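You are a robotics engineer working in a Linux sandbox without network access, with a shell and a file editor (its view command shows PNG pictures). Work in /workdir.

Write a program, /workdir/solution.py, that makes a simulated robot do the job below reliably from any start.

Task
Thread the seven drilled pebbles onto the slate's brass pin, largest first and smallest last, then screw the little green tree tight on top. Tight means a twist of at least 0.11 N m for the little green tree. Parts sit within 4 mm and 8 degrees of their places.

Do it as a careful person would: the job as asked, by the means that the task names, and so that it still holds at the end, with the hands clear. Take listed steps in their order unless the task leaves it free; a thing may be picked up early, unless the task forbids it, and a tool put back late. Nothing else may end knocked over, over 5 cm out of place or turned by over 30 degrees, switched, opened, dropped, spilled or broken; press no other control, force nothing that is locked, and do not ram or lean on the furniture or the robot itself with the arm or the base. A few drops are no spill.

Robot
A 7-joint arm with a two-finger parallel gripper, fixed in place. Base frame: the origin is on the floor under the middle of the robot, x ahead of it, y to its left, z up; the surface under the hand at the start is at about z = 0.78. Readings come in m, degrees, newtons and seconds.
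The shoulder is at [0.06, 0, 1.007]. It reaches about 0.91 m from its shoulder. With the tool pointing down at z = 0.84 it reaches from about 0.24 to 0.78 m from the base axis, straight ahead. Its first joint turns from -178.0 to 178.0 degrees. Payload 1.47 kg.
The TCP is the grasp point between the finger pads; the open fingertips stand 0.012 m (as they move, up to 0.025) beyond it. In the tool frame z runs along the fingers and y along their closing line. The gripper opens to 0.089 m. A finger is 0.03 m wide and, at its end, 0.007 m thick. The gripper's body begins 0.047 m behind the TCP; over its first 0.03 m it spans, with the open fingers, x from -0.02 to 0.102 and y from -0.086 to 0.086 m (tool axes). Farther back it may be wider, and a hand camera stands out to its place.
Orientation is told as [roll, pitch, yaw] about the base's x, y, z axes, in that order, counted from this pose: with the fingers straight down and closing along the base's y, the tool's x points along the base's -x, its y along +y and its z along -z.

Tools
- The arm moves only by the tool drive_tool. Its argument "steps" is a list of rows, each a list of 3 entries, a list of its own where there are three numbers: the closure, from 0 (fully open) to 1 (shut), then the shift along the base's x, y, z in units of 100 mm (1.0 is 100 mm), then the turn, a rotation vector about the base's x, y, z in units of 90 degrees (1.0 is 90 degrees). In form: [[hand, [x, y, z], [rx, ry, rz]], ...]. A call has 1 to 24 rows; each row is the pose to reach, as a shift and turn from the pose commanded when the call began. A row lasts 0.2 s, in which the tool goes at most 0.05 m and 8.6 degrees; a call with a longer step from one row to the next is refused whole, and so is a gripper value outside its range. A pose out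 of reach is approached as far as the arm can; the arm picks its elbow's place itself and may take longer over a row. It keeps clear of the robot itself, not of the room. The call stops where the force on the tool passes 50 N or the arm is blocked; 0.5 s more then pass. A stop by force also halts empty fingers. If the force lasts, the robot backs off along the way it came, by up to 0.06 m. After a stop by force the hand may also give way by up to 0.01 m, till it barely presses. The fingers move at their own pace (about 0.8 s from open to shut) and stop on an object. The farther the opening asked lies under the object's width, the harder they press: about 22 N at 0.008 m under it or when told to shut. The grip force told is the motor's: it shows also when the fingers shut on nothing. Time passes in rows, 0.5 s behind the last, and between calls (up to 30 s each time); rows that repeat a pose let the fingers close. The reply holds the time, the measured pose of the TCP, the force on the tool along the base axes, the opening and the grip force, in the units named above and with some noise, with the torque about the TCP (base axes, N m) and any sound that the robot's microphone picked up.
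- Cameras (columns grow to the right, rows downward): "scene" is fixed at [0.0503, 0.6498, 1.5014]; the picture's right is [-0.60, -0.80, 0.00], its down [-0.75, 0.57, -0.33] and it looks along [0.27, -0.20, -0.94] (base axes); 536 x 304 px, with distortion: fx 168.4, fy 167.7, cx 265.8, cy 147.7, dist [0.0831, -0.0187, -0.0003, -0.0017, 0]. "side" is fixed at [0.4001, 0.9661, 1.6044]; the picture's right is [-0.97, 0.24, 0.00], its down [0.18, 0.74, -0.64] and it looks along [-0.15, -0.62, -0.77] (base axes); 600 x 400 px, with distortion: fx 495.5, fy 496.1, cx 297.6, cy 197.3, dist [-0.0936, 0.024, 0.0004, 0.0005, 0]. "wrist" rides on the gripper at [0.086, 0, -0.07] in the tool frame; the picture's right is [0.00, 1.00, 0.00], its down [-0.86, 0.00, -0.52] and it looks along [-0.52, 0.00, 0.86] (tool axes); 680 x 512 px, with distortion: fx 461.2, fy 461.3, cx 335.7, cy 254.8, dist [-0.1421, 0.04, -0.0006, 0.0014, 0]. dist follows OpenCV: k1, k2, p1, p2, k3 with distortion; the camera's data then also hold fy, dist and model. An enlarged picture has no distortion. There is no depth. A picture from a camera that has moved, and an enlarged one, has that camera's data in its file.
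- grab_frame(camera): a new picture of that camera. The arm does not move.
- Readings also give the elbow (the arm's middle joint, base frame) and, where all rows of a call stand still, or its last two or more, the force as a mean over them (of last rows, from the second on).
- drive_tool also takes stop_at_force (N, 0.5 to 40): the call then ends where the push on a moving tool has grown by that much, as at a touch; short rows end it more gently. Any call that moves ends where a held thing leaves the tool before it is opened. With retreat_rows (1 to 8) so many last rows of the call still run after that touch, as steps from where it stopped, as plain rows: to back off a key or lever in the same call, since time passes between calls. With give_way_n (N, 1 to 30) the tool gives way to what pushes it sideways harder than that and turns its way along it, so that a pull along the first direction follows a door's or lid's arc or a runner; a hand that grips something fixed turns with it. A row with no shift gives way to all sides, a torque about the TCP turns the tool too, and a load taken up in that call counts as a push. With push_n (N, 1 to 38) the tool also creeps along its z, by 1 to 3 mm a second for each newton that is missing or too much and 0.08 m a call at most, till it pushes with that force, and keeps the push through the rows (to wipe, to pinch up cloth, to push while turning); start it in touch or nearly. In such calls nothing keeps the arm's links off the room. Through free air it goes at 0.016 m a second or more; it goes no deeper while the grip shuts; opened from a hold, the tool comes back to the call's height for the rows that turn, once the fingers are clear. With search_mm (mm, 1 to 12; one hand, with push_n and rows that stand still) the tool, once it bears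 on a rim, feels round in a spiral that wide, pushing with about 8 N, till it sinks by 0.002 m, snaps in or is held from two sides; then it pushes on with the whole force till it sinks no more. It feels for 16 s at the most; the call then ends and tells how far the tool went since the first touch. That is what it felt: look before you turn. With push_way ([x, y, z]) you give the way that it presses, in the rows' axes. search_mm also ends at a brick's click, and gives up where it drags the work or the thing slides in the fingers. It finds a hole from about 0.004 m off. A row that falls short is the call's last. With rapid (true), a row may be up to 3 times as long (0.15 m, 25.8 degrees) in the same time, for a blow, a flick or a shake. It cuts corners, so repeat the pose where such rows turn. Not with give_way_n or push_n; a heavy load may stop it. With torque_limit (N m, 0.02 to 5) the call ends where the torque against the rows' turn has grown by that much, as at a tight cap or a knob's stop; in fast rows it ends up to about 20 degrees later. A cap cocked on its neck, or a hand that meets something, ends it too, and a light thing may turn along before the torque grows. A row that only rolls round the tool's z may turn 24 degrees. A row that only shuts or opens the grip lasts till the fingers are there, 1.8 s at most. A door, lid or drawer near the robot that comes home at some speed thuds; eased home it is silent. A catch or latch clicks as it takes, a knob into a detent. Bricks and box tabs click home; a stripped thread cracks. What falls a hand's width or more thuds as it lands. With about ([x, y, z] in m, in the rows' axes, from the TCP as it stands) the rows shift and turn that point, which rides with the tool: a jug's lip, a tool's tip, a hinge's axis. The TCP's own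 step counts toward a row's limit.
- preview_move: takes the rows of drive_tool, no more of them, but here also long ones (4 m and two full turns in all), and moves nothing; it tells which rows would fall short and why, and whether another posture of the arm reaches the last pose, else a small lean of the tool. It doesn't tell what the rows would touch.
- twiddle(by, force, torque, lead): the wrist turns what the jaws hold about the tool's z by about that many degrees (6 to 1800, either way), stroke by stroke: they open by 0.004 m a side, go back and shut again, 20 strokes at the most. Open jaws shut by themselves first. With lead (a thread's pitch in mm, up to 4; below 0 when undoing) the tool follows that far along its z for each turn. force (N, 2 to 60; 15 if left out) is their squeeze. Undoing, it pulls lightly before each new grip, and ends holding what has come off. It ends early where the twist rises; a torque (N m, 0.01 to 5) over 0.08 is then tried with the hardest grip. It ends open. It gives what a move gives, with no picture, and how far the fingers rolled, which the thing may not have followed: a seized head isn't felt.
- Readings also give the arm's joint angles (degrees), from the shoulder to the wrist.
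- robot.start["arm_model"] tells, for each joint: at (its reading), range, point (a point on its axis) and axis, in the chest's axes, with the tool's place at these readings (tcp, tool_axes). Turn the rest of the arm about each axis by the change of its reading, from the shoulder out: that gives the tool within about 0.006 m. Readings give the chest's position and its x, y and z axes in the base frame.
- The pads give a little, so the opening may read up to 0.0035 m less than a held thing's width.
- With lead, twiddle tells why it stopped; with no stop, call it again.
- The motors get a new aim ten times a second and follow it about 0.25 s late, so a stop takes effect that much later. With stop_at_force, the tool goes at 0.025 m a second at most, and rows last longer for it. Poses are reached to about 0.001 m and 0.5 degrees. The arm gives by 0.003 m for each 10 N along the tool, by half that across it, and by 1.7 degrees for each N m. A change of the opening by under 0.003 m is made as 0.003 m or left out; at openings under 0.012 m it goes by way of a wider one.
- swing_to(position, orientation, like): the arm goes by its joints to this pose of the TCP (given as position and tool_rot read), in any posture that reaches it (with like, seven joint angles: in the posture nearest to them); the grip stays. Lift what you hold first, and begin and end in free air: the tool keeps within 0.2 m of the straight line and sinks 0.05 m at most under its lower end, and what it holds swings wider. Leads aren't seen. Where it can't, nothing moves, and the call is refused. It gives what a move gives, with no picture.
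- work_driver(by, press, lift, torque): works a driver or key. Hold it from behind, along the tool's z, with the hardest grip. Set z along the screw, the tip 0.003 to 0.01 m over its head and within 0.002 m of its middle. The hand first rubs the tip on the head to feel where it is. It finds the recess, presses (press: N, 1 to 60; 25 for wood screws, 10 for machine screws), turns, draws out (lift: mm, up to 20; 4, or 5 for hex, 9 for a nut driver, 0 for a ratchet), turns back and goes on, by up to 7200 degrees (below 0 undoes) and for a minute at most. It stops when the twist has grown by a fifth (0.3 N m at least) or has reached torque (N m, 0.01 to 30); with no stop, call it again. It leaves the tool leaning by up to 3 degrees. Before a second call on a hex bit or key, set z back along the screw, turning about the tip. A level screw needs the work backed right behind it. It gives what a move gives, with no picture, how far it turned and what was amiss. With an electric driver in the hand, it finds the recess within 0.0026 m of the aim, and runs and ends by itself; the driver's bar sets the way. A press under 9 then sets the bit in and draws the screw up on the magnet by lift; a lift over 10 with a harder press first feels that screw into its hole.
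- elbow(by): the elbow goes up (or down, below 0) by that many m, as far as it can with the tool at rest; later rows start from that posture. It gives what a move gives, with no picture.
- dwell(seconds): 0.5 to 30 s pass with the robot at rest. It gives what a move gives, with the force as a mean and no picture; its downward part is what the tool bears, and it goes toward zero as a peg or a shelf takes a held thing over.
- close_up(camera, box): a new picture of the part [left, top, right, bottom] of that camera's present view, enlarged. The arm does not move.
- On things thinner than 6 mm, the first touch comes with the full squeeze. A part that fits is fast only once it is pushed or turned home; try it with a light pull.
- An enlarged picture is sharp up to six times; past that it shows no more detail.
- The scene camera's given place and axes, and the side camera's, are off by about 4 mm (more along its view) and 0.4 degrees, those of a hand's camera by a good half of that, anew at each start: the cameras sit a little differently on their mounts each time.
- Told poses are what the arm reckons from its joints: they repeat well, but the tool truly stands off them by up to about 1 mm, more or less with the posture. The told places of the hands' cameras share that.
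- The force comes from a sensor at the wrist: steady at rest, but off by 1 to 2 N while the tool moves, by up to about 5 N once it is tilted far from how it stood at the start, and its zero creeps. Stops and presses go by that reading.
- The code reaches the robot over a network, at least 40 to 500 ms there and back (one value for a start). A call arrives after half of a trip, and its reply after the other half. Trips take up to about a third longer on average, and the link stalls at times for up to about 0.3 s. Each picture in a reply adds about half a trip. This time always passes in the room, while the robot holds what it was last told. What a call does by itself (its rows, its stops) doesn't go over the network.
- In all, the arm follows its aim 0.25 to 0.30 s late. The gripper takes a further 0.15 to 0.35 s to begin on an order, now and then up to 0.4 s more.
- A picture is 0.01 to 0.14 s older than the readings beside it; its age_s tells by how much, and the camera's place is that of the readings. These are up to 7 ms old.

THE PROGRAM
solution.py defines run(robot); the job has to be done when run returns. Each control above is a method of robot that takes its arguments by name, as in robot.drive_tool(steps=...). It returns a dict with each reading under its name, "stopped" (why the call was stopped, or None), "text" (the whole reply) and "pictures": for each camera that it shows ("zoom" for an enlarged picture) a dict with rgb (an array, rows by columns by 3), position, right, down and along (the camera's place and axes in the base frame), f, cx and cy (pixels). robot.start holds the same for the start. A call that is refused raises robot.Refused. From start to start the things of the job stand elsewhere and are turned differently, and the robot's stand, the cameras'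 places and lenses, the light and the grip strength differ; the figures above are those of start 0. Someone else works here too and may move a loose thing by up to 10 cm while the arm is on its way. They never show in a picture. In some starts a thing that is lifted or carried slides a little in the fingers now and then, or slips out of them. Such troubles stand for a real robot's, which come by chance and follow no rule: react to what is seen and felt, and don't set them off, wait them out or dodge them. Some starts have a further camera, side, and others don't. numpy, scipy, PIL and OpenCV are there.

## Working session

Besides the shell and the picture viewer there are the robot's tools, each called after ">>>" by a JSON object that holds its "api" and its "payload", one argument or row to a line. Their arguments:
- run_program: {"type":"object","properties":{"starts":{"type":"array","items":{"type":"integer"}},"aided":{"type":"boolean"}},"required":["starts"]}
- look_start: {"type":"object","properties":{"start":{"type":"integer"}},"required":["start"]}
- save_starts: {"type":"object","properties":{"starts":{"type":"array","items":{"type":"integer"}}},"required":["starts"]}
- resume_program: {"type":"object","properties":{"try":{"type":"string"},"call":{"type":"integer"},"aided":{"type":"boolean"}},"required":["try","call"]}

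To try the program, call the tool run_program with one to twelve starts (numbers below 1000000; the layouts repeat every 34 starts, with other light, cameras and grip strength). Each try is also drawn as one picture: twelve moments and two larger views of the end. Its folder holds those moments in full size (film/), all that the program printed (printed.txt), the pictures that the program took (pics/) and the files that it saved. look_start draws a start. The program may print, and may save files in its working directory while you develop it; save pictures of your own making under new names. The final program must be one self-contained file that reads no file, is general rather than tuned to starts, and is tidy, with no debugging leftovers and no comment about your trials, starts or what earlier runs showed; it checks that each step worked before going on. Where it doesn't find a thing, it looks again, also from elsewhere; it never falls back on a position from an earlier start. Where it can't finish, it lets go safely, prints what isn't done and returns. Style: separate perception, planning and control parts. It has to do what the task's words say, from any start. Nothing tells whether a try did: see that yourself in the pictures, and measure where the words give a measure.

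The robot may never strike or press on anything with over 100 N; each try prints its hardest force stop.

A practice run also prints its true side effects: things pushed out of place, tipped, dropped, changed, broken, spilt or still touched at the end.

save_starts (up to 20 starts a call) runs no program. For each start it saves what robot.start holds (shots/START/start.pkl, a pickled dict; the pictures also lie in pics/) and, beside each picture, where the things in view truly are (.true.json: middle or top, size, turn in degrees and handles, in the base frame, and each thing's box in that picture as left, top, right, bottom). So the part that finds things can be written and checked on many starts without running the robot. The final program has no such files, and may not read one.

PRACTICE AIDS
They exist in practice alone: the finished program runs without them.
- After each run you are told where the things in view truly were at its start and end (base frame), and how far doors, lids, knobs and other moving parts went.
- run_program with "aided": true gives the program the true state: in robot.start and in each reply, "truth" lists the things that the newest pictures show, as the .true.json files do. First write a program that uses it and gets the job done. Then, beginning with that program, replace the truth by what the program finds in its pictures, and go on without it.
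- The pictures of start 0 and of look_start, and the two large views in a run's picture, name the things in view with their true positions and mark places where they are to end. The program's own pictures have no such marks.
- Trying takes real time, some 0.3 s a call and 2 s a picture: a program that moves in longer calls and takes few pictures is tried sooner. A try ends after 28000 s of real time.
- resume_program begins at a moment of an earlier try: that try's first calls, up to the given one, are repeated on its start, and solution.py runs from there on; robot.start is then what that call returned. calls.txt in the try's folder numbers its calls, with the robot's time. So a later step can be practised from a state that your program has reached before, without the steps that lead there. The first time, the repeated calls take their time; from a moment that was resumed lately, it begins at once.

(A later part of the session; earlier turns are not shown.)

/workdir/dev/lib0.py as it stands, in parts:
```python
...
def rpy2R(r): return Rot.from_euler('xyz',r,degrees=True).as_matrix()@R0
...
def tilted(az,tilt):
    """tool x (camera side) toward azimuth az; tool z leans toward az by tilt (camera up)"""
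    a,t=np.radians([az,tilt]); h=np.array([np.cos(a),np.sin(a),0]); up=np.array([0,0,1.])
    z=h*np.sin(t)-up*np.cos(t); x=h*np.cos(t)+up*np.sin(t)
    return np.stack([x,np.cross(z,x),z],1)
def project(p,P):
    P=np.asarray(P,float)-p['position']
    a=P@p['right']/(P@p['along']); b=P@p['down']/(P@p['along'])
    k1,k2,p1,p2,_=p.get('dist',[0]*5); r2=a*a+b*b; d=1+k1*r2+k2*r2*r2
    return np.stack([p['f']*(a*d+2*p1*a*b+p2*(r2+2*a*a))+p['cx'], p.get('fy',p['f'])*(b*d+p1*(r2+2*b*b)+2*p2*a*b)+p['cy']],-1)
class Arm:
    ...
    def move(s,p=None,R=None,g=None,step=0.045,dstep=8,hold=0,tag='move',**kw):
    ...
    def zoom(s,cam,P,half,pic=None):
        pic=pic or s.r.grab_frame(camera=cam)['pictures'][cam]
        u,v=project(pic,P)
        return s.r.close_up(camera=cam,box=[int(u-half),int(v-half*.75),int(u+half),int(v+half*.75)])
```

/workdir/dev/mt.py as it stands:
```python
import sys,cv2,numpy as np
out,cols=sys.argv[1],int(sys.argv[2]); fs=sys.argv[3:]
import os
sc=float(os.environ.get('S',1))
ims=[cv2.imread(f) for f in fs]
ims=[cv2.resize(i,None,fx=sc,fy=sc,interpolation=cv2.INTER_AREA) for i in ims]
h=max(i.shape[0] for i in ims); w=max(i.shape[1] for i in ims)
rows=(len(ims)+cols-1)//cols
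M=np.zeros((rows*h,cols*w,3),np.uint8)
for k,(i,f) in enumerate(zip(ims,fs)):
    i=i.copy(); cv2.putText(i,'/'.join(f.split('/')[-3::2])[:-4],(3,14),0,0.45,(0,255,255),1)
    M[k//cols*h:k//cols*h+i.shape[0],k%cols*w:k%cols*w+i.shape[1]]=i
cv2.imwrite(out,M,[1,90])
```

View /workdir/dev/a.jpg

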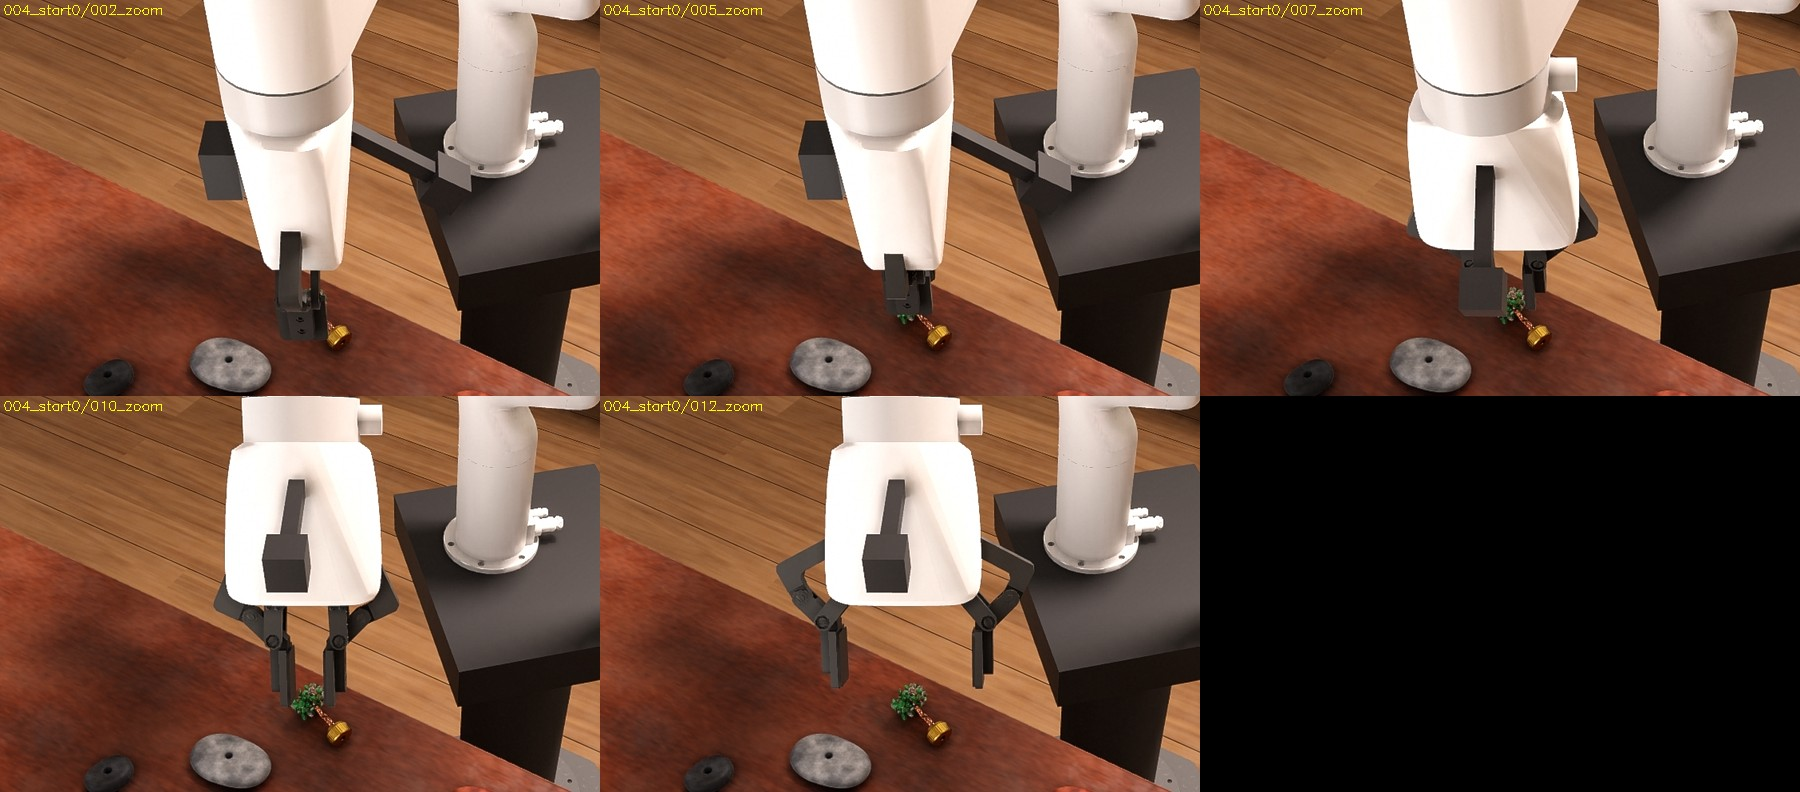

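View /workdir/dev/b.jpg

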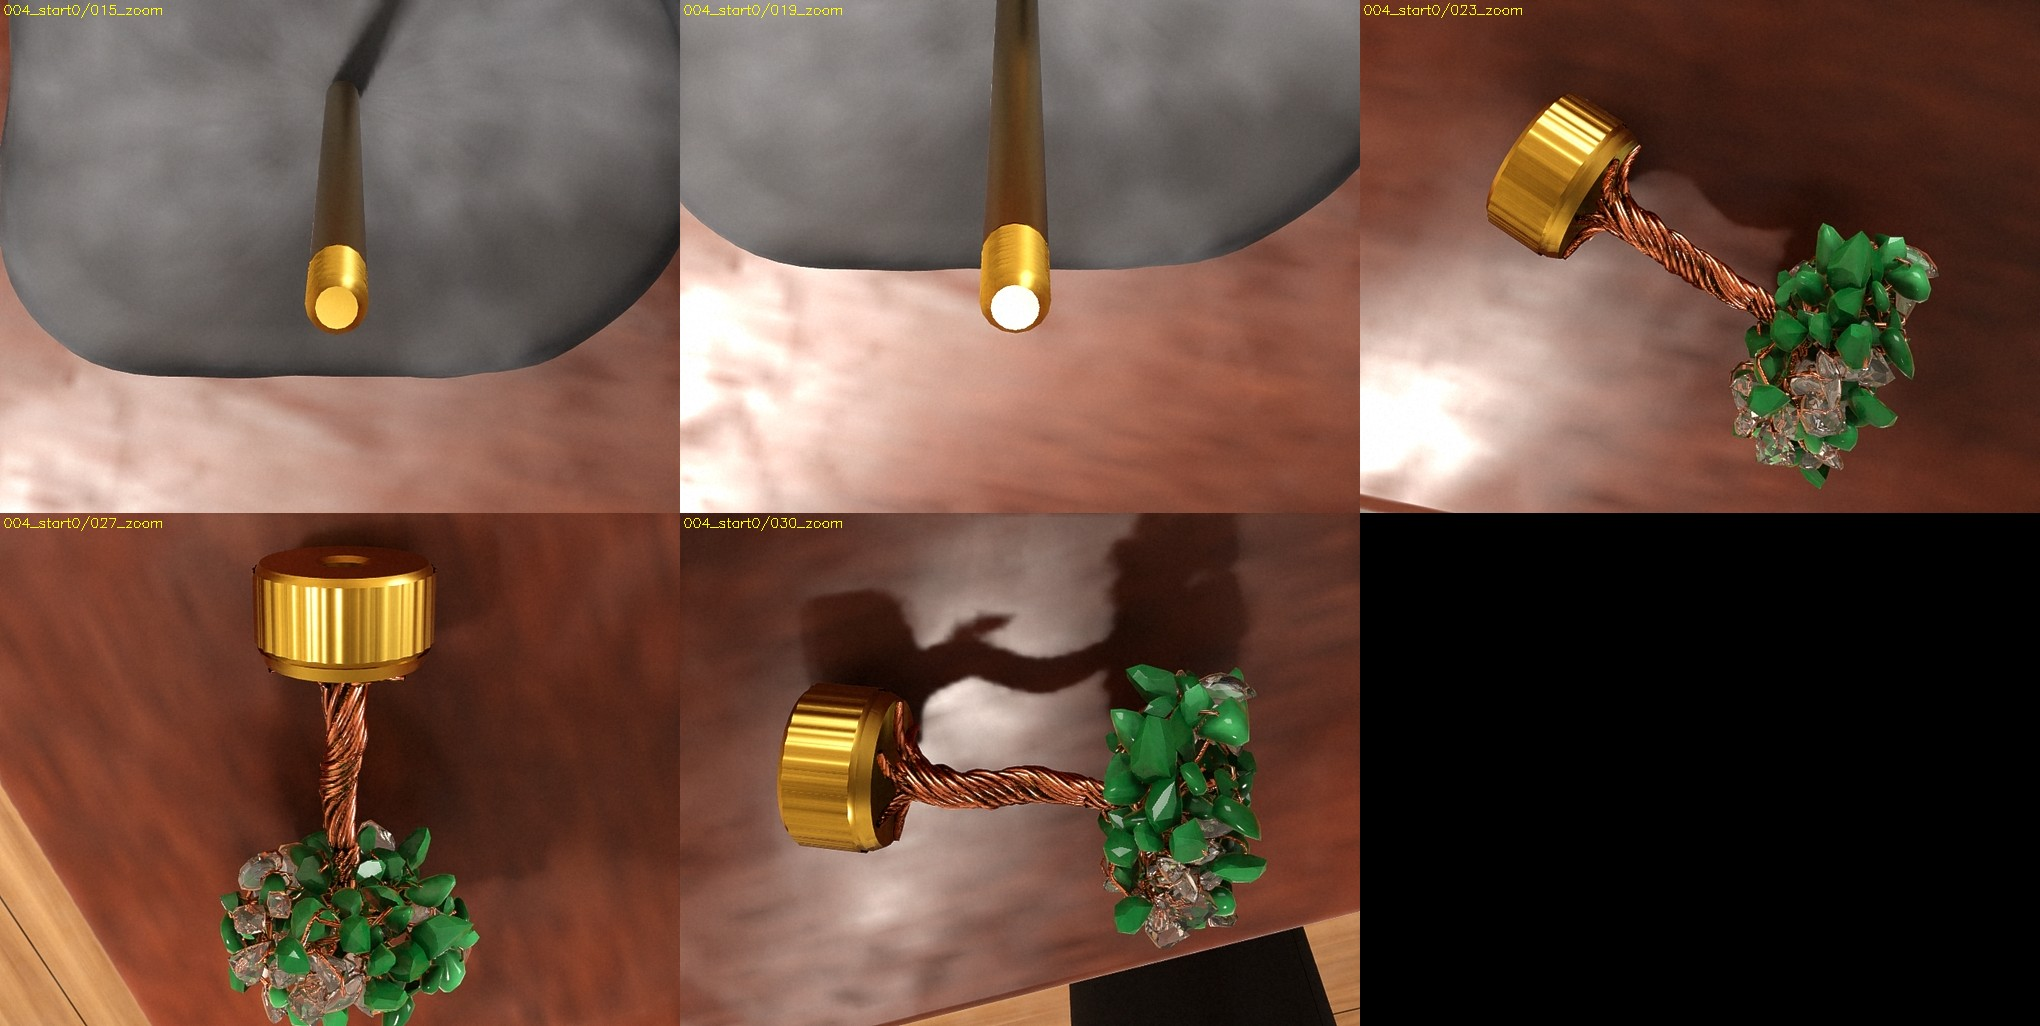

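```bash
cd /workdir; cat dev/lib0.py > solution.py; cat >> solution.py <<'E'
def run(robot):
    a=Arm(robot)
    T={t['name']:t for t in robot.start['truth']}
    side=robot.start['pictures']['side']
    P=np.array([0.36,0.45,1.00])
    y=side['position']-P; y/=np.linalg.norm(y)
    z=np.array([0,0,-1.]); z-=y*(z@y); z/=np.linalg.norm(z)
    y=-y
    R=np.stack([np.cross(y,z),y,z],1)
    if R[0,0]>0: R=R@np.diag([-1,-1,1.])
    a.move(P+[0,0,.03],R,g=0.4,hold=3)
    a.zoom('side',P+[0,0,.03]-0.06*R[:,2]+0.02*R[:,0],85,side)
    a.move(P+[0,0,.05],tilted(90,0),g=0)
    c=np.array(T['slate cairn base']['centre']); top=np.array([c[0],c[1],0.935])
    for az,t,d in ((57,31,0.04),(57,0,0.03),(147,0,0.03),(-33,0,0.03),(57,-30,0.03)):
        a.move(top+[0,0,d+0.03],tilted(az,t))
        a.move(top+[0,0,d],tilted(az,t),hold=1)
        a.zoom('wrist',top,56)
    a.move(top+[0,0,0.08],tilted(57,0))
    for k in ('grey','blue','black'):
        t=T[k+' drilled pebble']; c=np.array(t['centre'])
        a.move(c+[0,0,0.22],tilted(57,31))
        h=np.array([np.cos(np.radians(57)),np.sin(np.radians(57)),0])
        a.move(c+[0,0,0.07]-0.0377*h,tilted(57,31),hold=1)
        a.zoom('wrist',c,170 if k=='grey' else 100)
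        if k!='black':
            a.move(c+[0,0,0.05],tilted(57,-15),hold=1)
            a.zoom('wrist',c,200 if k=='grey' else 100)
        a.move(c+[0,0,0.22],tilted(57,31))
E
```

```text
(no output)
```

>>> {"api": "run_program", "payload": {
  "starts": [0],
  "aided": true
}}

```text
start 0: the program ran to its end; ended at 55 s after 45 calls; force stops 0; side effects: none; picture: runs/005_start0/film.png
truly, at the start (base frame, m): slate cairn base middle [0.343, 0.536, 0.857], turned -32.0 degrees; grey drilled pebble middle [0.439, 0.32, 0.789], turned 143.0 degrees; red drilled pebble middle [0.204, 0.445, 0.789], turned -32.0 degrees; white drilled pebble middle [0.05, 0.635, 0.789], turned 159.0 degrees; green drilled pebble middle [0.482, 0.444, 0.788], turned -79.0 degrees; black drilled pebble middle [0.562, 0.309, 0.788], turned 27.0 degrees; yellow drilled pebble middle [0.176, 0.53, 0.788], turned 52.0 degrees; blue drilled pebble middle [0.176, 0.623, 0.788], turned -94.0 degrees; little green tree middle [0.335, 0.29, 0.799], turned 116.0 degrees; tree pendant in its resin mould middle [0.672, 0.396, 0.786], turned -45.0 degrees; pliers middle [0.663, 0.498, 0.788], turned 45.0 degrees
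truly, at the end (base frame, m): slate cairn base middle [0.343, 0.536, 0.857], turned -32.0 degrees; grey drilled pebble middle [0.439, 0.32, 0.789], turned 143.0 degrees; red drilled pebble middle [0.204, 0.445, 0.789], turned -32.0 degrees; white drilled pebble middle [0.05, 0.635, 0.789], turned 159.0 degrees; green drilled pebble middle [0.482, 0.444, 0.788], turned -79.0 degrees; black drilled pebble middle [0.562, 0.309, 0.788], turned 27.0 degrees; yellow drilled pebble middle [0.176, 0.53, 0.788], turned 52.0 degrees; blue drilled pebble middle [0.176, 0.623, 0.788], turned -94.0 degrees; little green tree middle [0.335, 0.29, 0.799], turned 116.0 degrees; tree pendant in its resin mould middle [0.672, 0.396, 0.786], turned -45.0 degrees; pliers middle [0.663, 0.498, 0.788], turned 45.0 degrees; half-twisted copper tree middle [0.753, 0.463, 0.845], turned -45.0 degrees; lacy copper tree middle [0.877, 0.257, 0.846], turned -45.0 degrees; bead scale tare button middle [0.752, 0.569, 0.799], slid to -0.0 (shut 0.0, open 0.002); bead dish middle [0.565, 0.637, 0.806], turned -45.0 degrees; coiler crank middle [0.419, 0.649, 0.899], turned to 0.0 degrees (shut 0.0, open 360.0)
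truly, parts that move: coiler crank turns from 0 (shut) to 360 (open) degrees: 0 at the start, 0 to 0 on the way, 0 at the end; coiler reel turns from 0 (shut) to 360 (open) degrees: 0 at the start, 0 to 0 on the way, 0 at the end; bead scale tare button slides from 0 (shut) to 2 (open) mm: -0 at the start, -0 to -0 on the way, -0 at the end; curing cabinet door turns from 0 (shut) to 100 (open) degrees: 0 at the start, 0 to 0 on the way, 0 at the end; start key of the curing cabinet slides from 0 (shut) to 2 (open) mm: -0 at the start, -0 to -0 on the way, -0 at the end
76.6, 3.2, 76.7, 93.5]   []
move t 22.7 [0.3428, 0.5355, 0.9647] [0.0, -0.2, 147.0] F [-0.2, 0.1, -0.2] M [-0.02, -0.03, 0.0] op 0.0887 0.0 q [66.7, 27.2, -6.2, 81.0, 3.2, 72.0, 93.3]   []
move t 25.2 [0.3428, 0.5359, 0.982] [6.4, -17.6, -162.6] F [-0.2, 0.1, -0.2] M [-0.02, -0.02, 0.02] op 0.0887 0.0 q [58.0, 57.8, 4.6, 25.3, 3.8, 114.3, 43.7]   []
move t 26.3 [0.3424, 0.5348, 0.9521] [6.4, -17.7, -162.7] F [-0.1, 0.1, 0.0] M [-0.01, -0.02, 0.01] op 0.0887 0.0 q [57.4, 50.0, 4.2, 44.0, 4.1, 103.3, 42.6]   []
move t 28.0 [0.3428, 0.5346, 1.0022] [-12.3, 5.9, -160.2] F [0.0, 0.2, 0.0] M [-0.04, 0.0, 0.0] op 0.0887 0.1 q [56.1, 15.7, 4.8, 95.2, 5.0, 56.8, 38.0]   []
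move t 30.8 [0.4381, 0.3203, 0.9961] [-33.4, 29.9, -167.1] F [-0.2, -0.3, 0.1] M [0.01, -0.02, 0.0] op 0.0887 0.0 q [51.9, -15.2, -13.4, 142.0, 50.7, 20.2, -27.6]   []
move t 32.4 [0.4186, 0.2886, 0.8465] [-33.4, 29.9, -167.1] F [0.2, -0.1, 0.4] M [-0.05, 0.03, 0.02] op 0.0887 0.0 q [58.9, 1.0, -21.8, 145.2, 106.5, 20.5, -85.2]   []
move t 34.7 [0.4389, 0.3198, 0.8263] [-3.1, -6.1, -160.6] F [0.1, 0.1, 0.1] M [-0.02, 0.0, 0.01] op 0.0887 0.1 q [67.0, 21.8, -30.7, 115.8, 20.2, 51.9, 5.0]   []
move t 37.6 [0.4386, 0.3199, 0.9959] [-33.1, 29.6, -167.0] F [-0.3, -0.1, 0.1] M [0.0, -0.04, -0.02] op 0.0887 0.0 q [73.3, -18.4, -34.3, 143.6, 35.9, 15.9, -16.9]   []
move t 40.8 [0.1764, 0.6219, 0.9948] [-33.6, 29.7, -167.3] F [-0.3, -0.3, 0.2] M [0.0, -0.03, -0.01] op 0.0887 0.0 q [50.2, 11.2, 29.3, 116.5, -52.9, 16.3, 101.6]   []
move t 42.4 [0.1559, 0.5902, 0.8454] [-33.6, 29.7, -167.2] F [-0.1, -0.2, 0.0] M [0.02, -0.02, 0.0] op 0.0887 0.1 q [63.6, 22.8, 14.9, 118.2, -108.4, 12.6, 157.2]   []
move t 44.7 [0.1764, 0.6217, 0.8256] [-3.1, -5.8, -160.6] F [-0.3, -0.3, 0.0] M [0.03, -0.05, 0.0] op 0.0887 0.1 q [49.7, 47.4, 38.8, 82.3, -24.2, 60.1, 71.8]   []
move t 46.9 [0.1762, 0.6215, 0.9953] [-33.4, 29.7, -167.3] F [-0.3, -0.1, 0.1] M [-0.01, -0.02, -0.02] op 0.0887 0.1 q [48.1, 11.4, 31.7, 116.4, -53.4, 17.0, 101.8]   []
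move t 50.7 [0.5615, 0.3095, 0.9959] [-33.4, 29.7, -167.2] F [0.1, -0.3, 0.2] M [0.01, 0.02, 0.03] op 0.0887 0.1 q [20.9, 4.4, 5.5, 119.8, 54.8, 31.9, -37.4]   []
move t 53.1 [0.5413, 0.2767, 0.8463] [-33.4, 29.7, -167.2] F [-0.1, -0.1, 0.1] M [0.0, -0.01, 0.0] op 0.0887 0.0 q [17.4, 16.0, 8.7, 126.8, 85.4, 24.4, -73.9]   []
move t 54.8 [0.5623, 0.308, 0.9955] [-33.3, 29.6, -167.2] F [-0.2, 0.0, -0.2] M [0.0, -0.04, -0.01] op 0.0887 0.0 q [20.0, 4.4, 6.3, 119.7, 54.5, 32.0, -37.2]   []
```

```bash
cd /workdir; head -c 2500 runs/005_start0/printed.txt; cat runs/005_start0/calls.txt | head -30 | cut -c1-200; ls runs/005_start0/pics/*zoom.png; python3 dev/mt.py dev/a.jpg 3 $(ls runs/005_start0/pics/*zoom*.png | tail -n +3)
cat > dev/prof.py <<'E'
import sys; sys.path.insert(0,'dev')
from lib0 import *
import json,glob,re
f=sorted(glob.glob('runs/005_start0/pics/*zoom.png'))[0]
p={k:(np.array(v) if isinstance(v,list) else v) for k,v in json.load(open(f[:-3]+'json')).items()}
im=cv2.imread(f)
l=open('runs/005_start0/printed.txt').readline()
v=re.findall(r'\[([^\]]*)\]',l); P=np.array(eval(v[0])); R=rpy2R(eval(v[1]))
xs=np.arange(-0.09,0.14,0.0002); zs=np.arange(-0.18,0.04,0.0002)
X,Z=np.meshgrid(xs,zs)
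uv=project(p,P+X[...,None]*R[:,0]+Z[...,None]*R[:,2]).astype('f')
o=cv2.remap(im,uv[...,0],uv[...,1],1)
for x in np.arange(-0.08,0.14,0.02):
    i=int(round((x+0.09)/0.0002)); cv2.line(o,(i,0),(i,2000),(0,255,0),1); cv2.putText(o,'%.0f'%(x*1000),(i+2,15),0,0.5,(255,0,0),1)
for z in np.arange(-0.16,0.04,0.02):
    i=int(round((z+0.18)/0.0002)); cv2.line(o,(0,i),(2000,i),(0,255,0),1); cv2.putText(o,'%.0f'%(z*1000),(2,i-2),0,0.5,(255,0,0),1)
cv2.imwrite('dev/b.jpg',o)
E
python3 dev/prof.py
```

```text
move t 2.6 [0.36, 0.45, 1.0299] [49.4, 0.0, -4.5] F [0.0, -0.2, 0.2] M [-0.01, 0.0, 0.0] op 0.0527 0.0 q [65.1, -9.1, -12.8, 131.7, 61.5, 26.5, -173.2]   []
move t 6.0 [0.3608, 0.4496, 1.0499] [-0.1, -0.2, -90.1] F [-0.2, 0.0, -0.2] M [-0.01, -0.04, 0.0] op 0.0887 0.0 q [49.3, 12.6, 8.0, 87.7, -1.8, 80.0, -32.5]   []
move t 8.1 [0.3426, 0.5358, 1.0045] [-0.1, 30.9, -123.2] F [-0.3, -0.2, 0.0] M [0.01, -0.04, -0.01] op 0.0887 0.1 q [54.5, 6.0, 8.3, 115.9, -8.1, 27.6, 11.9]   []
move t 9.1 [0.3434, 0.5362, 0.9756] [-0.1, 30.9, -123.1] F [0.0, 0.0, 0.1] M [-0.01, 0.0, 0.0] op 0.0887 0.0 q [54.5, 8.2, 8.1, 118.2, -9.8, 23.2, 13.3]   []
move t 10.9 [0.3431, 0.5361, 0.9947] [0.1, -0.1, -123.0] F [-0.2, 0.4, -0.5] M [-0.07, -0.03, 0.0] op 0.0887 0.1 q [57.5, 27.0, 6.4, 76.3, -3.1, 77.0, 6.9]   []
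move t 11.9 [0.3431, 0.5355, 0.9646] [0.2, -0.1, -123.0] F [-0.2, 0.0, 0.1] M [0.0, -0.03, 0.0] op 0.0887 0.1 q [57.3, 27.3, 6.5, 80.7, -3.3, 72.2, 7.1]   []
move t 15.2 [0.3429, 0.5361, 0.9952] [0.2, 0.0, -33.1] F [-0.2, 0.0, 0.0] M [0.0, -0.03, 0.0] op 0.0887 0.0 q [46.6, 28.0, 21.5, 76.6, -10.2, 77.0, -78.9]   []
move t 16.2 [0.3426, 0.5357, 0.9644] [-0.1, 0.0, -33.2] F [-0.2, 0.2, -0.1] M [-0.04, -0.03, 0.01] op 0.0887 0.0 q [46.3, 28.6, 21.3, 80.7, -10.5, 72.8, -78.5]   []
move t 21.7 [0.3433, 0.5357, 0.9951] [-0.1, -0.2, 146.8] F [-0.3, -0.1, -0.1] M [0.02, -0.04, 0.0] op 0.0887 0.0 q [66.8, 26.8, -6.4, 76.6, 3.2, 76.7, 93.5]   []
move t 22.7 [0.3428, 0.5355, 0.9647] [0.0, -0.2, 147.0] F [-0.2, 0.1, -0.2] M [-0.02, -0.03, 0.0] op 0.0887 0.0 q [66.7, 27.2, -6.2, 81.0, 3.2, 72.0, 93.3]   []
move t 25.2 [0.3428, 0.5359, 0.982] [6.4, -17.6, -162.6] F [-0.2, 0.1, -0.2] M [-0.02, -0.02, 0.02] op 0.0887 0.0 q [58.0, 57.8, 4.6, 25.3, 3.8, 114.3, 43.7]   []
move t 26.3 [0.3424, 0.5348, 0.9521] [6.4, -17.7, -162.7] F [-0.1, 0.1, 0.0] M [-0.01, -0.02, 0.01] op 0.0887 0.0 q [57.4, 50.0, 4.2, 44.0, 4.1, 103.3, 42.6]   []
move t 28.0 [0.3428, 0.5346, 1.0022] [-12.3, 5.9, -160.2] F [0.0, 0.2, 0.0] M [-0.04, 0.0, 0.0] op 0.0887 0.1 q [56.1, 15.7, 4.8, 95.2, 5.0, 56.8, 38.0]   []
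move t 30.8 [0.4381, 0.3203, 0.9961] [-33.4, 29.9, -167.1] F [-0.2, -0.3, 0.1] M [0.01, -0.02, 0.0] op 0.0887 0.0 q [51.9, -15.2, -13.4, 142.0, 50.7, 20.2, -27.6]   []
move t 32.4 [0.4186, 0.2886, 0.8465] [-33.4, 29.9, -167.1] F [0.2, -0.1, 0.4] M [-0.05, 0.03, 0.02] op 0.0887 0.0 q [58.9, 1.0, -21.8, 145.2, 106.5, 20.5, -85.2]   []
move t 34.7 [0.4389, 0.3198, 0.8263] [-3.1, -6.1, -160.6] F [0.1, 0.1, 0.11 2.6 s drive_tool
2 2.7 s close_up
3 6.0 s drive_tool
4 8.1 s drive_tool
5 9.1 s drive_tool
6 9.2 s grab_frame
7 9.4 s close_up
8 10.9 s drive_tool
9 11.9 s drive_tool
10 12.0 s grab_frame
11 12.1 s close_up
12 15.2 s drive_tool
13 16.2 s drive_tool
14 16.3 s grab_frame
15 16.4 s close_up
16 21.7 s drive_tool
17 22.7 s drive_tool
18 22.8 s grab_frame
19 22.9 s close_up
20 25.2 s drive_tool
21 26.3 s drive_tool
22 26.4 s grab_frame
23 26.5 s close_up
24 28.0 s drive_tool
25 30.8 s drive_tool
26 32.4 s drive_tool
27 32.5 s grab_frame
28 32.6 s close_up
29 34.7 s drive_tool
30 34.8 s grab_frame
runs/005_start0/pics/002_zoom.png
runs/005_start0/pics/008_zoom.png
runs/005_start0/pics/013_zoom.png
runs/005_start0/pics/017_zoom.png
runs/005_start0/pics/022_zoom.png
runs/005_start0/pics/026_zoom.png
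runs/005_start0/pics/032_zoom.png
runs/005_start0/pics/036_zoom.png
runs/005_start0/pics/042_zoom.png
runs/005_start0/pics/045_zoom.png
runs/005_start0/pics/052_zoom.png
```

View /workdir/dev/b.jpg

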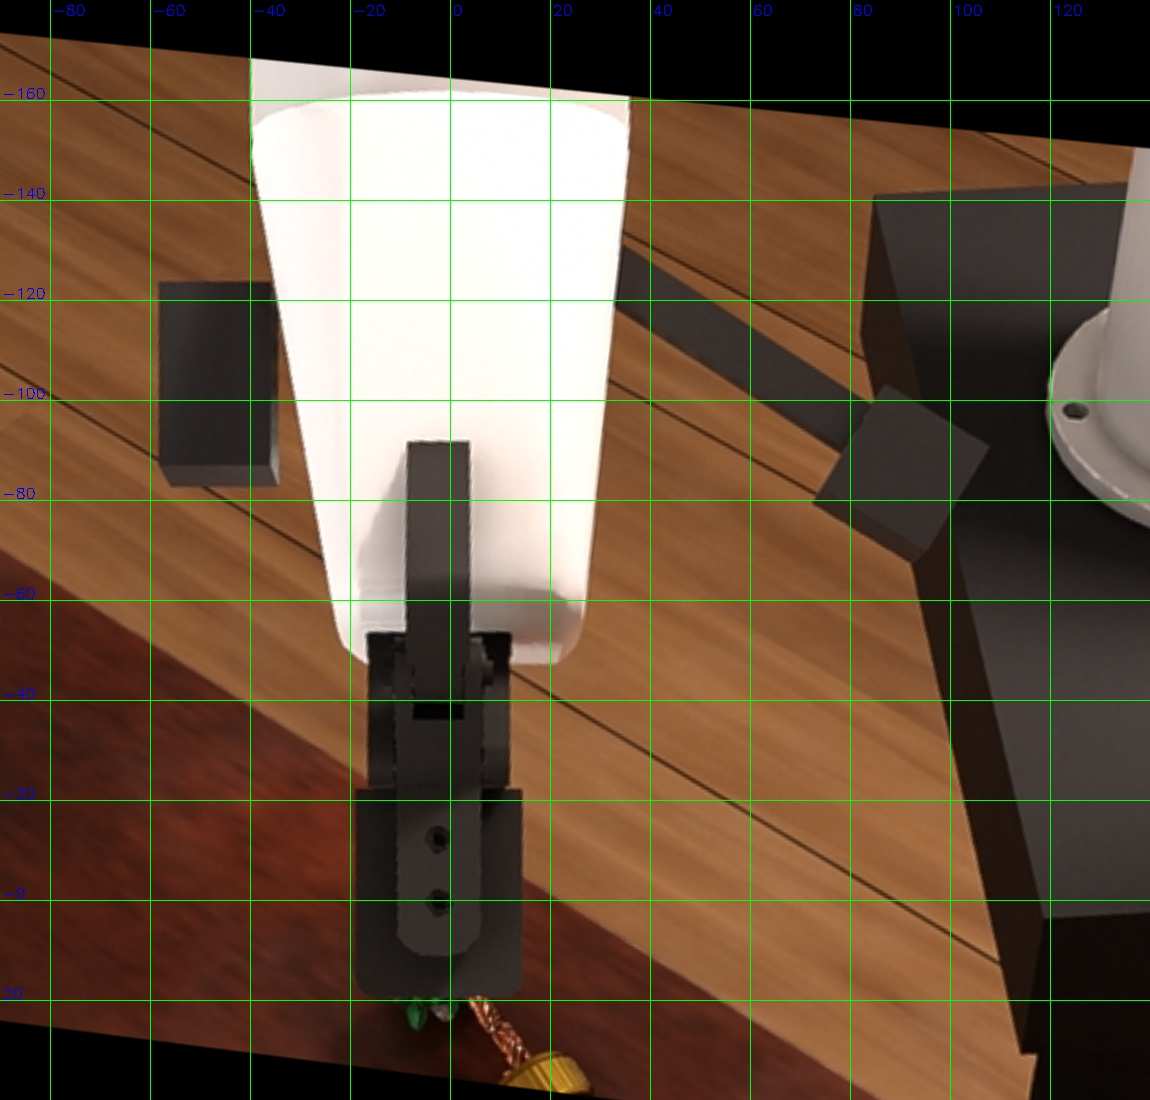

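View /workdir/dev/a.jpg

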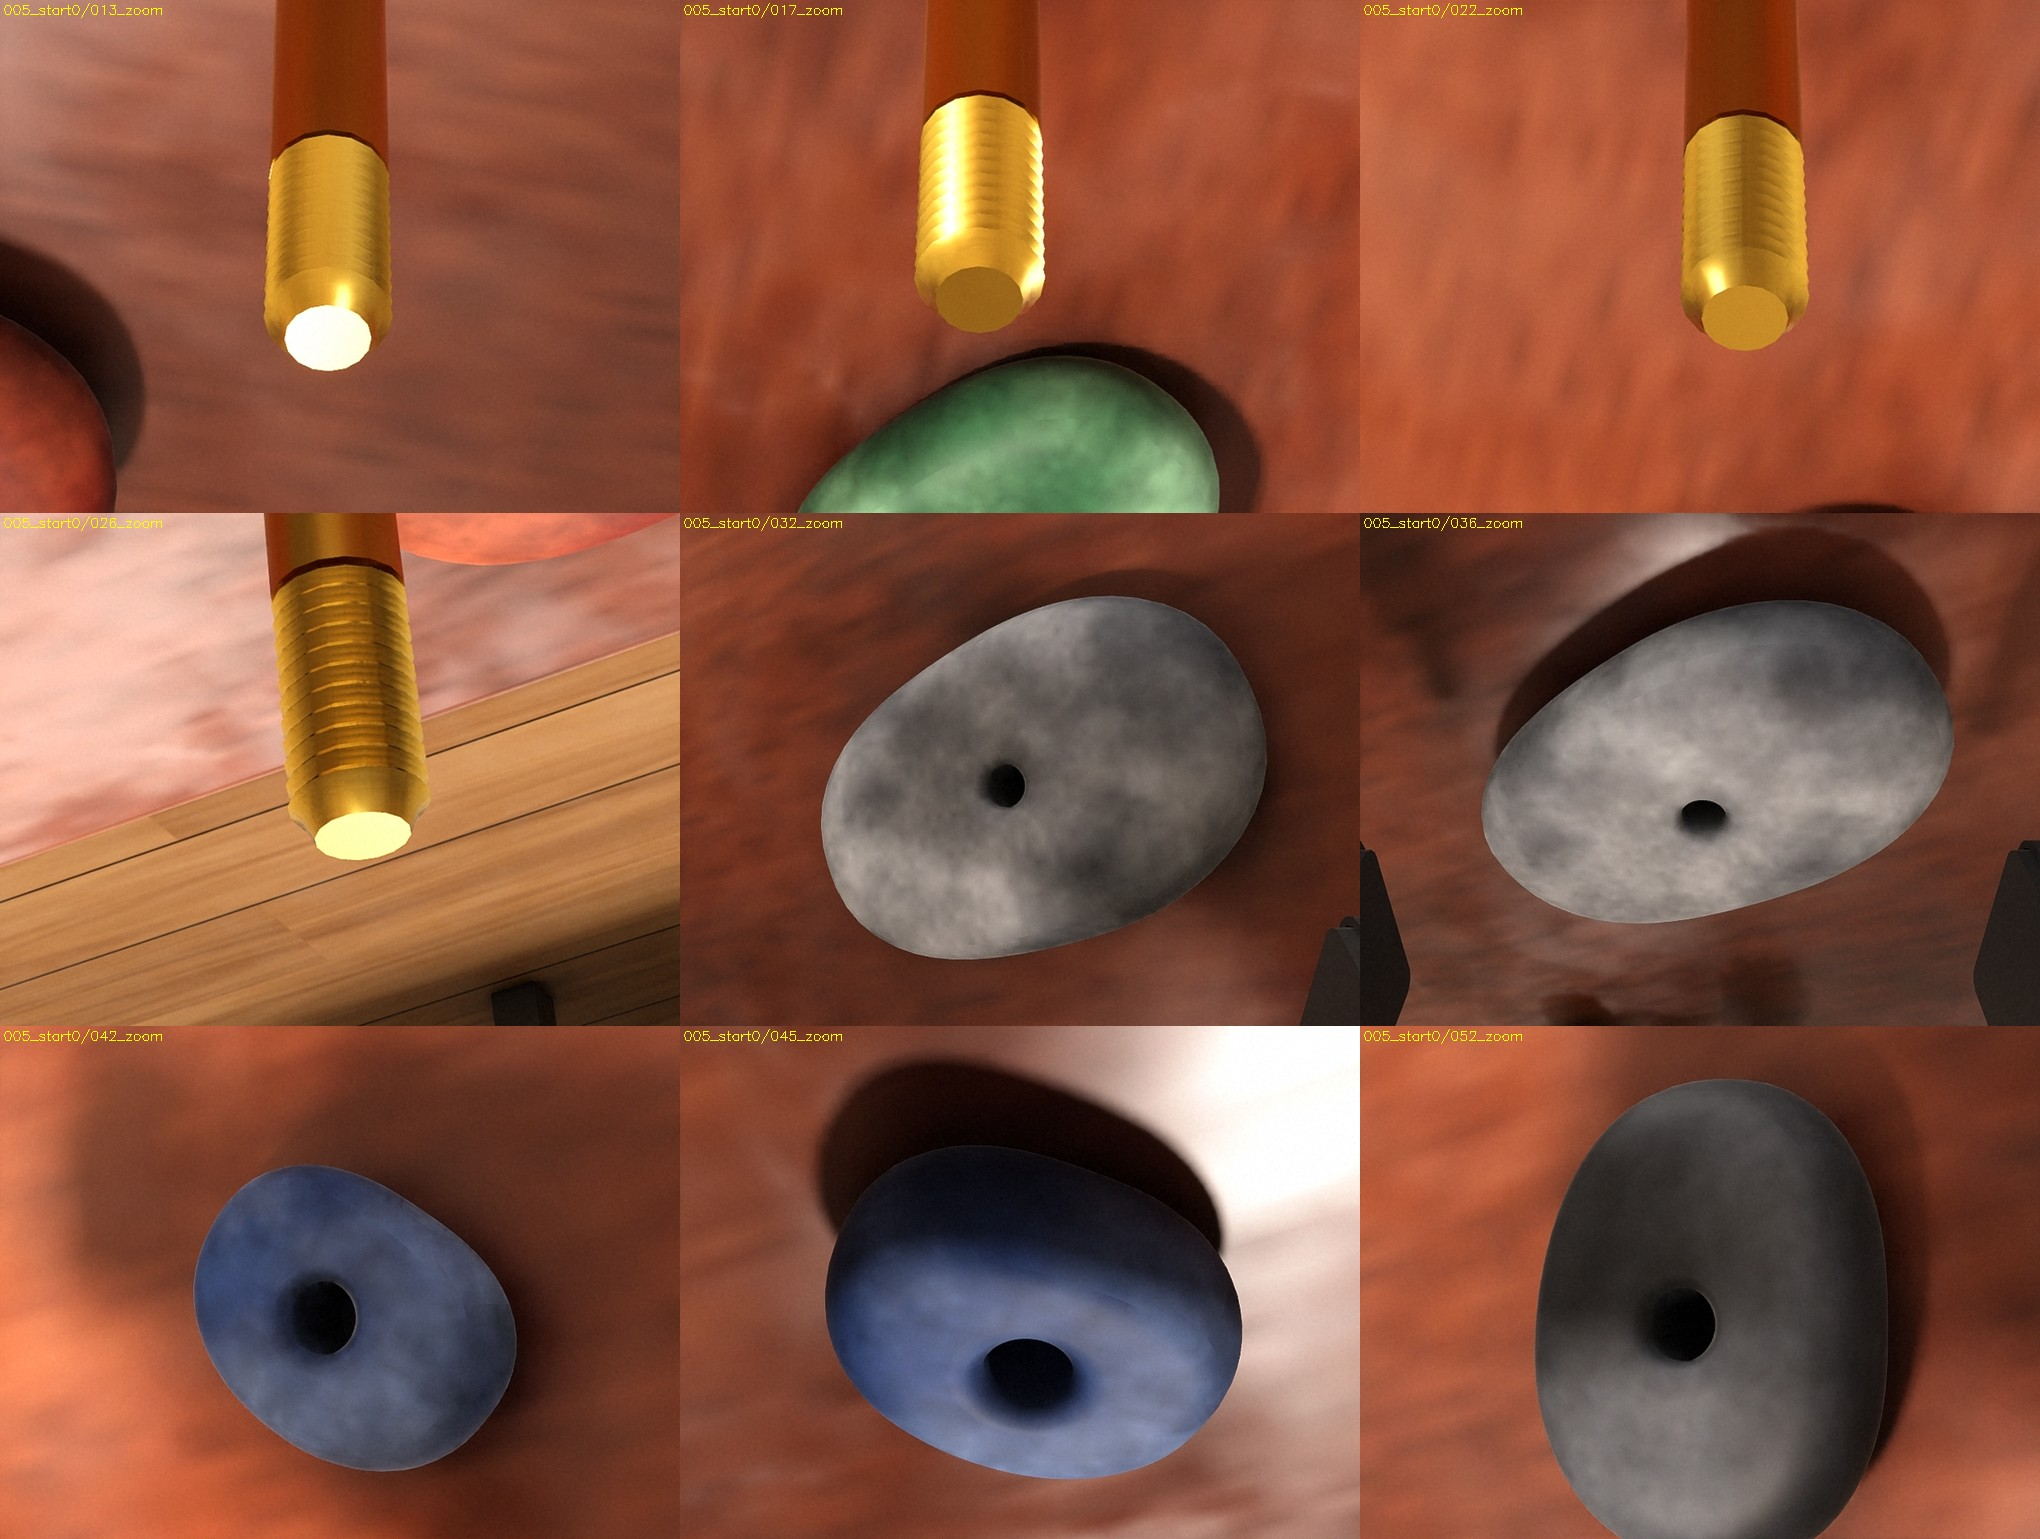

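```bash
cd /workdir; cat > dev/tri.py <<'E'
import sys; sys.path.insert(0,'dev')
from lib0 import *
import json
from scipy.optimize import least_squares
def load(f):
    p={k:(np.array(v) if isinstance(v,list) else v) for k,v in json.load(open(f+'.json')).items()}
    p['rgb']=cv2.imread(f+'.png')[:,:,::-1]; return p
obs=[('runs/005_start0/pics/013_zoom',(328,338)),('runs/005_start0/pics/017_zoom',(299,299.5)),('runs/005_start0/pics/022_zoom',(385,318)),('runs/005_start0/pics/026_zoom',(363,323)),('runs/004_start0/pics/015_zoom',(336,307)),('runs/004_start0/pics/019_zoom',(335,307))]
P=[load(f) for f,_ in obs]
def res(x,full):
    r=[]
    for p,(f,uv) in zip(P,obs):
        A=np.stack([p['right'],p['down'],p['along']],1)
        q=dict(p); q['position']=p['position']+A@x[3:6]*full
        B=A@Rot.from_rotvec(x[6:9]*full).as_matrix(); q['right'],q['down'],q['along']=B.T
        r+=list((project(q,x[:3])-uv)/p['f']*110/0.2)
    return np.array(r+list(x[3:6]/0.002)+list(x[6:9]/0.004))
for full in (0,1):
    s=least_squares(res,np.r_[0.343,0.536,0.935,np.zeros(6)],args=(full,),x_scale=1e-3)
    print(s.x.round(5),(s.fun[:12]*0.2).round(2))
print([ (p['f'],p['cx'],p['cy'],p['rgb'].shape) for p in P])
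E
python3 dev/tri.py
```

```text
[0.34121 0.53432 0.9382  0.      0.      0.      0.      0.      0.     ] [ 0.09  0.07 -0.39 -0.45  0.36 -0.4   0.53  0.89 -0.15 -1.54 -0.01 -0.11]
[ 3.4151e-01  5.3466e-01  9.3373e-01 -4.0000e-05 -2.5000e-03  2.7400e-03
  2.5300e-03  3.1000e-04  7.2000e-04] [ 0.16  0.05  0.03 -0.12 -0.02 -0.18 -0.12  0.16 -0.07 -0.06  0.03  0.1 ]
[(2767.3, 356.9, -186.9, (513, 680, 3)), (2767.3, 326.2, -199.0, (513, 680, 3)), (2767.3, 356.9, -199.0, (513, 680, 3)), (2746.4, 423.7, -305.4, (513, 680, 3)), (1514.5, 346.5, -128.9, (513, 680, 3)), (1536.0, 342.9, 500.8, (513, 680, 3))]
```

```bash
cd /workdir; cat >> dev/lib0.py <<'E'
def tip(w): return 0.059098+np.sqrt(0.055**2-(w/2+0.026003-0.035)**2)+0.061-0.15
def closure(w):
    a=np.arctan2(0.035465,0.042039)-np.arcsin((w/2+0.026003-0.035)/0.055)
    return float(np.clip(a/0.85,0,1))
def fix(p,d=(0,-0.0025,0.00274),r=(0.00253,0.0003,0.0007)):
    A=np.stack([p['right'],p['down'],p['along']],1); q=dict(p); q['position']=p['position']+A@np.array(d)
    q['right'],q['down'],q['along']=(A@Rot.from_rotvec(r).as_matrix()).T
    return q
def onplane(p,uv,z):
    d=p['along']+p['right']*(uv[0]-p['cx'])/p['f']+p['down']*(uv[1]-p['cy'])/p['f']
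    return p['position']+d*(z-p['position'][2])/d[2]
def hole(p,z):
    g=cv2.GaussianBlur(p['rgb'].astype('f').mean(2),(0,0),2)
    r=p['f']*0.004/((p['position'][2]-z))
    s=cv2.GaussianBlur(g,(0,0),r*0.6); m=np.zeros_like(s); m[:60]=m[-60:]=1e3; m[:,:100]=m[:,-100:]=1e3
    v,u=np.unravel_index((s+m).argmin(),s.shape)
    yy,xx=np.mgrid[:g.shape[0],:g.shape[1]]; d=np.hypot(xx-u,yy-v)
    ring=np.median(g[(d>1.5*r)&(d<2*r)]); mk=(g<0.5*(ring+g[d<r].min()))&(d<1.6*r)
    return onplane(p,(xx[mk].mean(),yy[mk].mean()),z), np.sqrt(mk.sum()/np.pi)/r*0.004
E
cat dev/lib0.py > solution.py; cat >> solution.py <<'E'
def run(robot):
    a=Arm(robot)
    T={t['name']:t for t in robot.start['truth']}
    pin=np.array([0.3415,0.5347,0.9340]); TH=36; level=0.806
    for k in ('grey','red','white','green','black','yellow','blue'):
        t=T[k+' drilled pebble']; c=np.array(t['centre']); L,W,H=t['size']
        rad=np.degrees(np.arctan2(c[1],c[0]-.06)); az=rad+(t['yaw']-rad+90)%180-90
        R=tilted(az,TH); h=np.array([np.cos(np.radians(az)),np.sin(np.radians(az)),0]); th=np.radians(TH)
        a.move([*a.p[:2],0.99])
        a.move([c[0],c[1],0.99],R,g=0)
        corner=R@np.array([-0.015,0,tip(W)-0.0005])
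        G=np.array([c[0],c[1],0.7815])-0.003*h-corner
        a.move(G+[0,0,0.04],hold=1)
        z=a.zoom('wrist',c+[0,0,H/2],90)['pictures']['zoom']
        hp,r=hole(fix(z),0.78+H); print(k,'hole',hp.round(4),r, 'centre',c)
        a.move(G,g=max(0,1-(W+0.016)/0.089),hold=1)
        a.move(g=1,hold=6,tag='grip')
        z=a.zoom('wrist',c+[0,0,H/2],110)['pictures']['zoom']
        hp,r=hole(fix(z),0.78+H); print(k,'hole gripped',hp.round(4),r)
        loc=rpy2R(a.last['tool_rot']).T@(hp-a.last['position'])
        a.move(G+[0,0,0.2]); R=tilted(60,TH)
        P=pin+[0,0,H+0.006]-R@loc
        a.move(P+[0,0,0.02],R); a.move(P,hold=2)
        hp=P+R@loc
        z=a.zoom('wrist',hp,60)['pictures']['zoom']
        hp,r=hole(fix(z),hp[2]); print(k,'hole over pin',hp.round(4),r)
        P=a.p+np.r_[pin[:2]-hp[:2],0]
        a.move(P,hold=2)
        for dz in (0.008,0.012,0.016,0.03):
            o=a.move(P-[0,0,dz],step=0.002,stop_at_force=4,tag='thread')
            if o['stopped']: print(o['text']); return
        a.zoom('wrist',pin,110)
        o=a.move([P[0],P[1],G[2]+level-0.78-0.006],step=0.005,stop_at_force=4,tag='lower'); print(o['text'])
        print('level',o['position'][2]-G[2]+0.78)
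        level=o['position'][2]-G[2]+0.78+H
        a.move(g=max(0,1-(W+0.016)/0.089),hold=4,tag='open')
        a.zoom('side',pin-[0,0,0.05],60,robot.start['pictures']['side'])
        a.move([*a.p[:2],0.99])
    a.zoom('side',pin-[0,0,0.05],60,robot.start['pictures']['side'])
    a.move(pin+[0,0,0.03],tilted(57,0),hold=1)
    a.zoom('wrist',pin,120)
E
```

```text
(no output)
```

>>> {"api": "run_program", "payload": {
  "starts": [0],
  "aided": true
}}

```text
start 0: the program crashed; ended at 7 s after 5 calls; force stops 0; side effects: none; picture: runs/006_start0/film.png
truly, at the start (base frame, m): slate cairn base middle [0.343, 0.536, 0.857], turned -32.0 degrees; grey drilled pebble middle [0.439, 0.32, 0.789], turned 143.0 degrees; red drilled pebble middle [0.204, 0.445, 0.789], turned -32.0 degrees; white drilled pebble middle [0.05, 0.635, 0.789], turned 159.0 degrees; green drilled pebble middle [0.482, 0.444, 0.788], turned -79.0 degrees; black drilled pebble middle [0.562, 0.309, 0.788], turned 27.0 degrees; yellow drilled pebble middle [0.176, 0.53, 0.788], turned 52.0 degrees; blue drilled pebble middle [0.176, 0.623, 0.788], turned -94.0 degrees; little green tree middle [0.335, 0.29, 0.799], turned 116.0 degrees; tree pendant in its resin mould middle [0.672, 0.396, 0.786], turned -45.0 degrees; pliers middle [0.663, 0.498, 0.788], turned 45.0 degrees
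truly, at the end (base frame, m): slate cairn base middle [0.343, 0.536, 0.857], turned -32.0 degrees; grey drilled pebble middle [0.439, 0.32, 0.789], turned 143.0 degrees; red drilled pebble middle [0.204, 0.445, 0.789], turned -32.0 degrees; white drilled pebble middle [0.05, 0.635, 0.789], turned 159.0 degrees; green drilled pebble middle [0.482, 0.444, 0.788], turned -79.0 degrees; black drilled pebble middle [0.562, 0.309, 0.788], turned 27.0 degrees; yellow drilled pebble middle [0.176, 0.53, 0.788], turned 52.0 degrees; blue drilled pebble middle [0.176, 0.623, 0.788], turned -94.0 degrees; little green tree middle [0.335, 0.29, 0.799], turned 116.0 degrees; tree pendant in its resin mould middle [0.672, 0.396, 0.786], turned -45.0 degrees; pliers middle [0.663, 0.498, 0.788], turned 45.0 degrees; coiler crank middle [0.419, 0.649, 0.899], turned to 0.0 degrees (shut 0.0, open 360.0); half-twisted copper tree middle [0.753, 0.463, 0.845], turned -45.0 degrees; bead dish middle [0.565, 0.637, 0.806], turned -45.0 degrees; lacy copper tree middle [0.877, 0.257, 0.846], turned -45.0 degrees; bead scale tare button middle [0.752, 0.569, 0.799], slid to -0.0 (shut 0.0, open 0.002)
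truly, parts that move: coiler crank turns from 0 (shut) to 360 (open) degrees: 0 at the start, 0 to 0 on the way, 0 at the end; bead scale tare button slides from 0 (shut) to 2 (open) mm: -0 at the start, -0 to -0 on the way, -0 at the end
move t 1.0 [0.4279, 0.2211, 0.9896] [-0.1, 0.1, 0.0] F [-0.4, 0.0, 0.0] M [0.0, -0.06, 0.01] op 0.0887 0.0 q [46.2, -8.7, -14.4, 122.3, -2.4, 66.3, -147.1]   []
move t 5.1 [0.435, 0.281, 0.9903] [-13.3, 22.3, 82.4] F [0.0, 0.2, -0.7] M [-0.06, 0.0, 0.0] op 0.0887 0.1 q [-9.2, 80.5, 117.6, 100.1, -86.0, 139.1, -175.5]   []
move t 6.7 [0.432, 0.2829, 0.8474] [-13.5, 22.7, 82.4] F [0.2, 0.5, -0.2] M [-0.07, 0.02, -0.01] op 0.0887 0.0 q [-14.6, 92.3, 104.9, 112.2, -95.8, 129.6, -171.7]   []
Traceback (most recent call last):
  File "solution.py", line 79, in run
    z=a.zoom('wrist',c+[0,0,H/2],90)['pictures']['zoom']
      ~~~~~~^^^^^^^^^^^^^^^^^^^^^^^^
  File "solution.py", line 46, in zoom
    return s.r.close_up(camera=cam,box=[int(u-half),int(v-half*.75),int(u+half),int(v+half*.75)])
           ~~~~~~~~~~~~^^^^^^^^^^^^^^^^^^^^^^^^^^^^^^^^^^^^^^^^^^^^^^^^^^^^^^^^^^^^^^^^^^^^^^^^^^
Refused: 514 is not a number from 0 to 512
```

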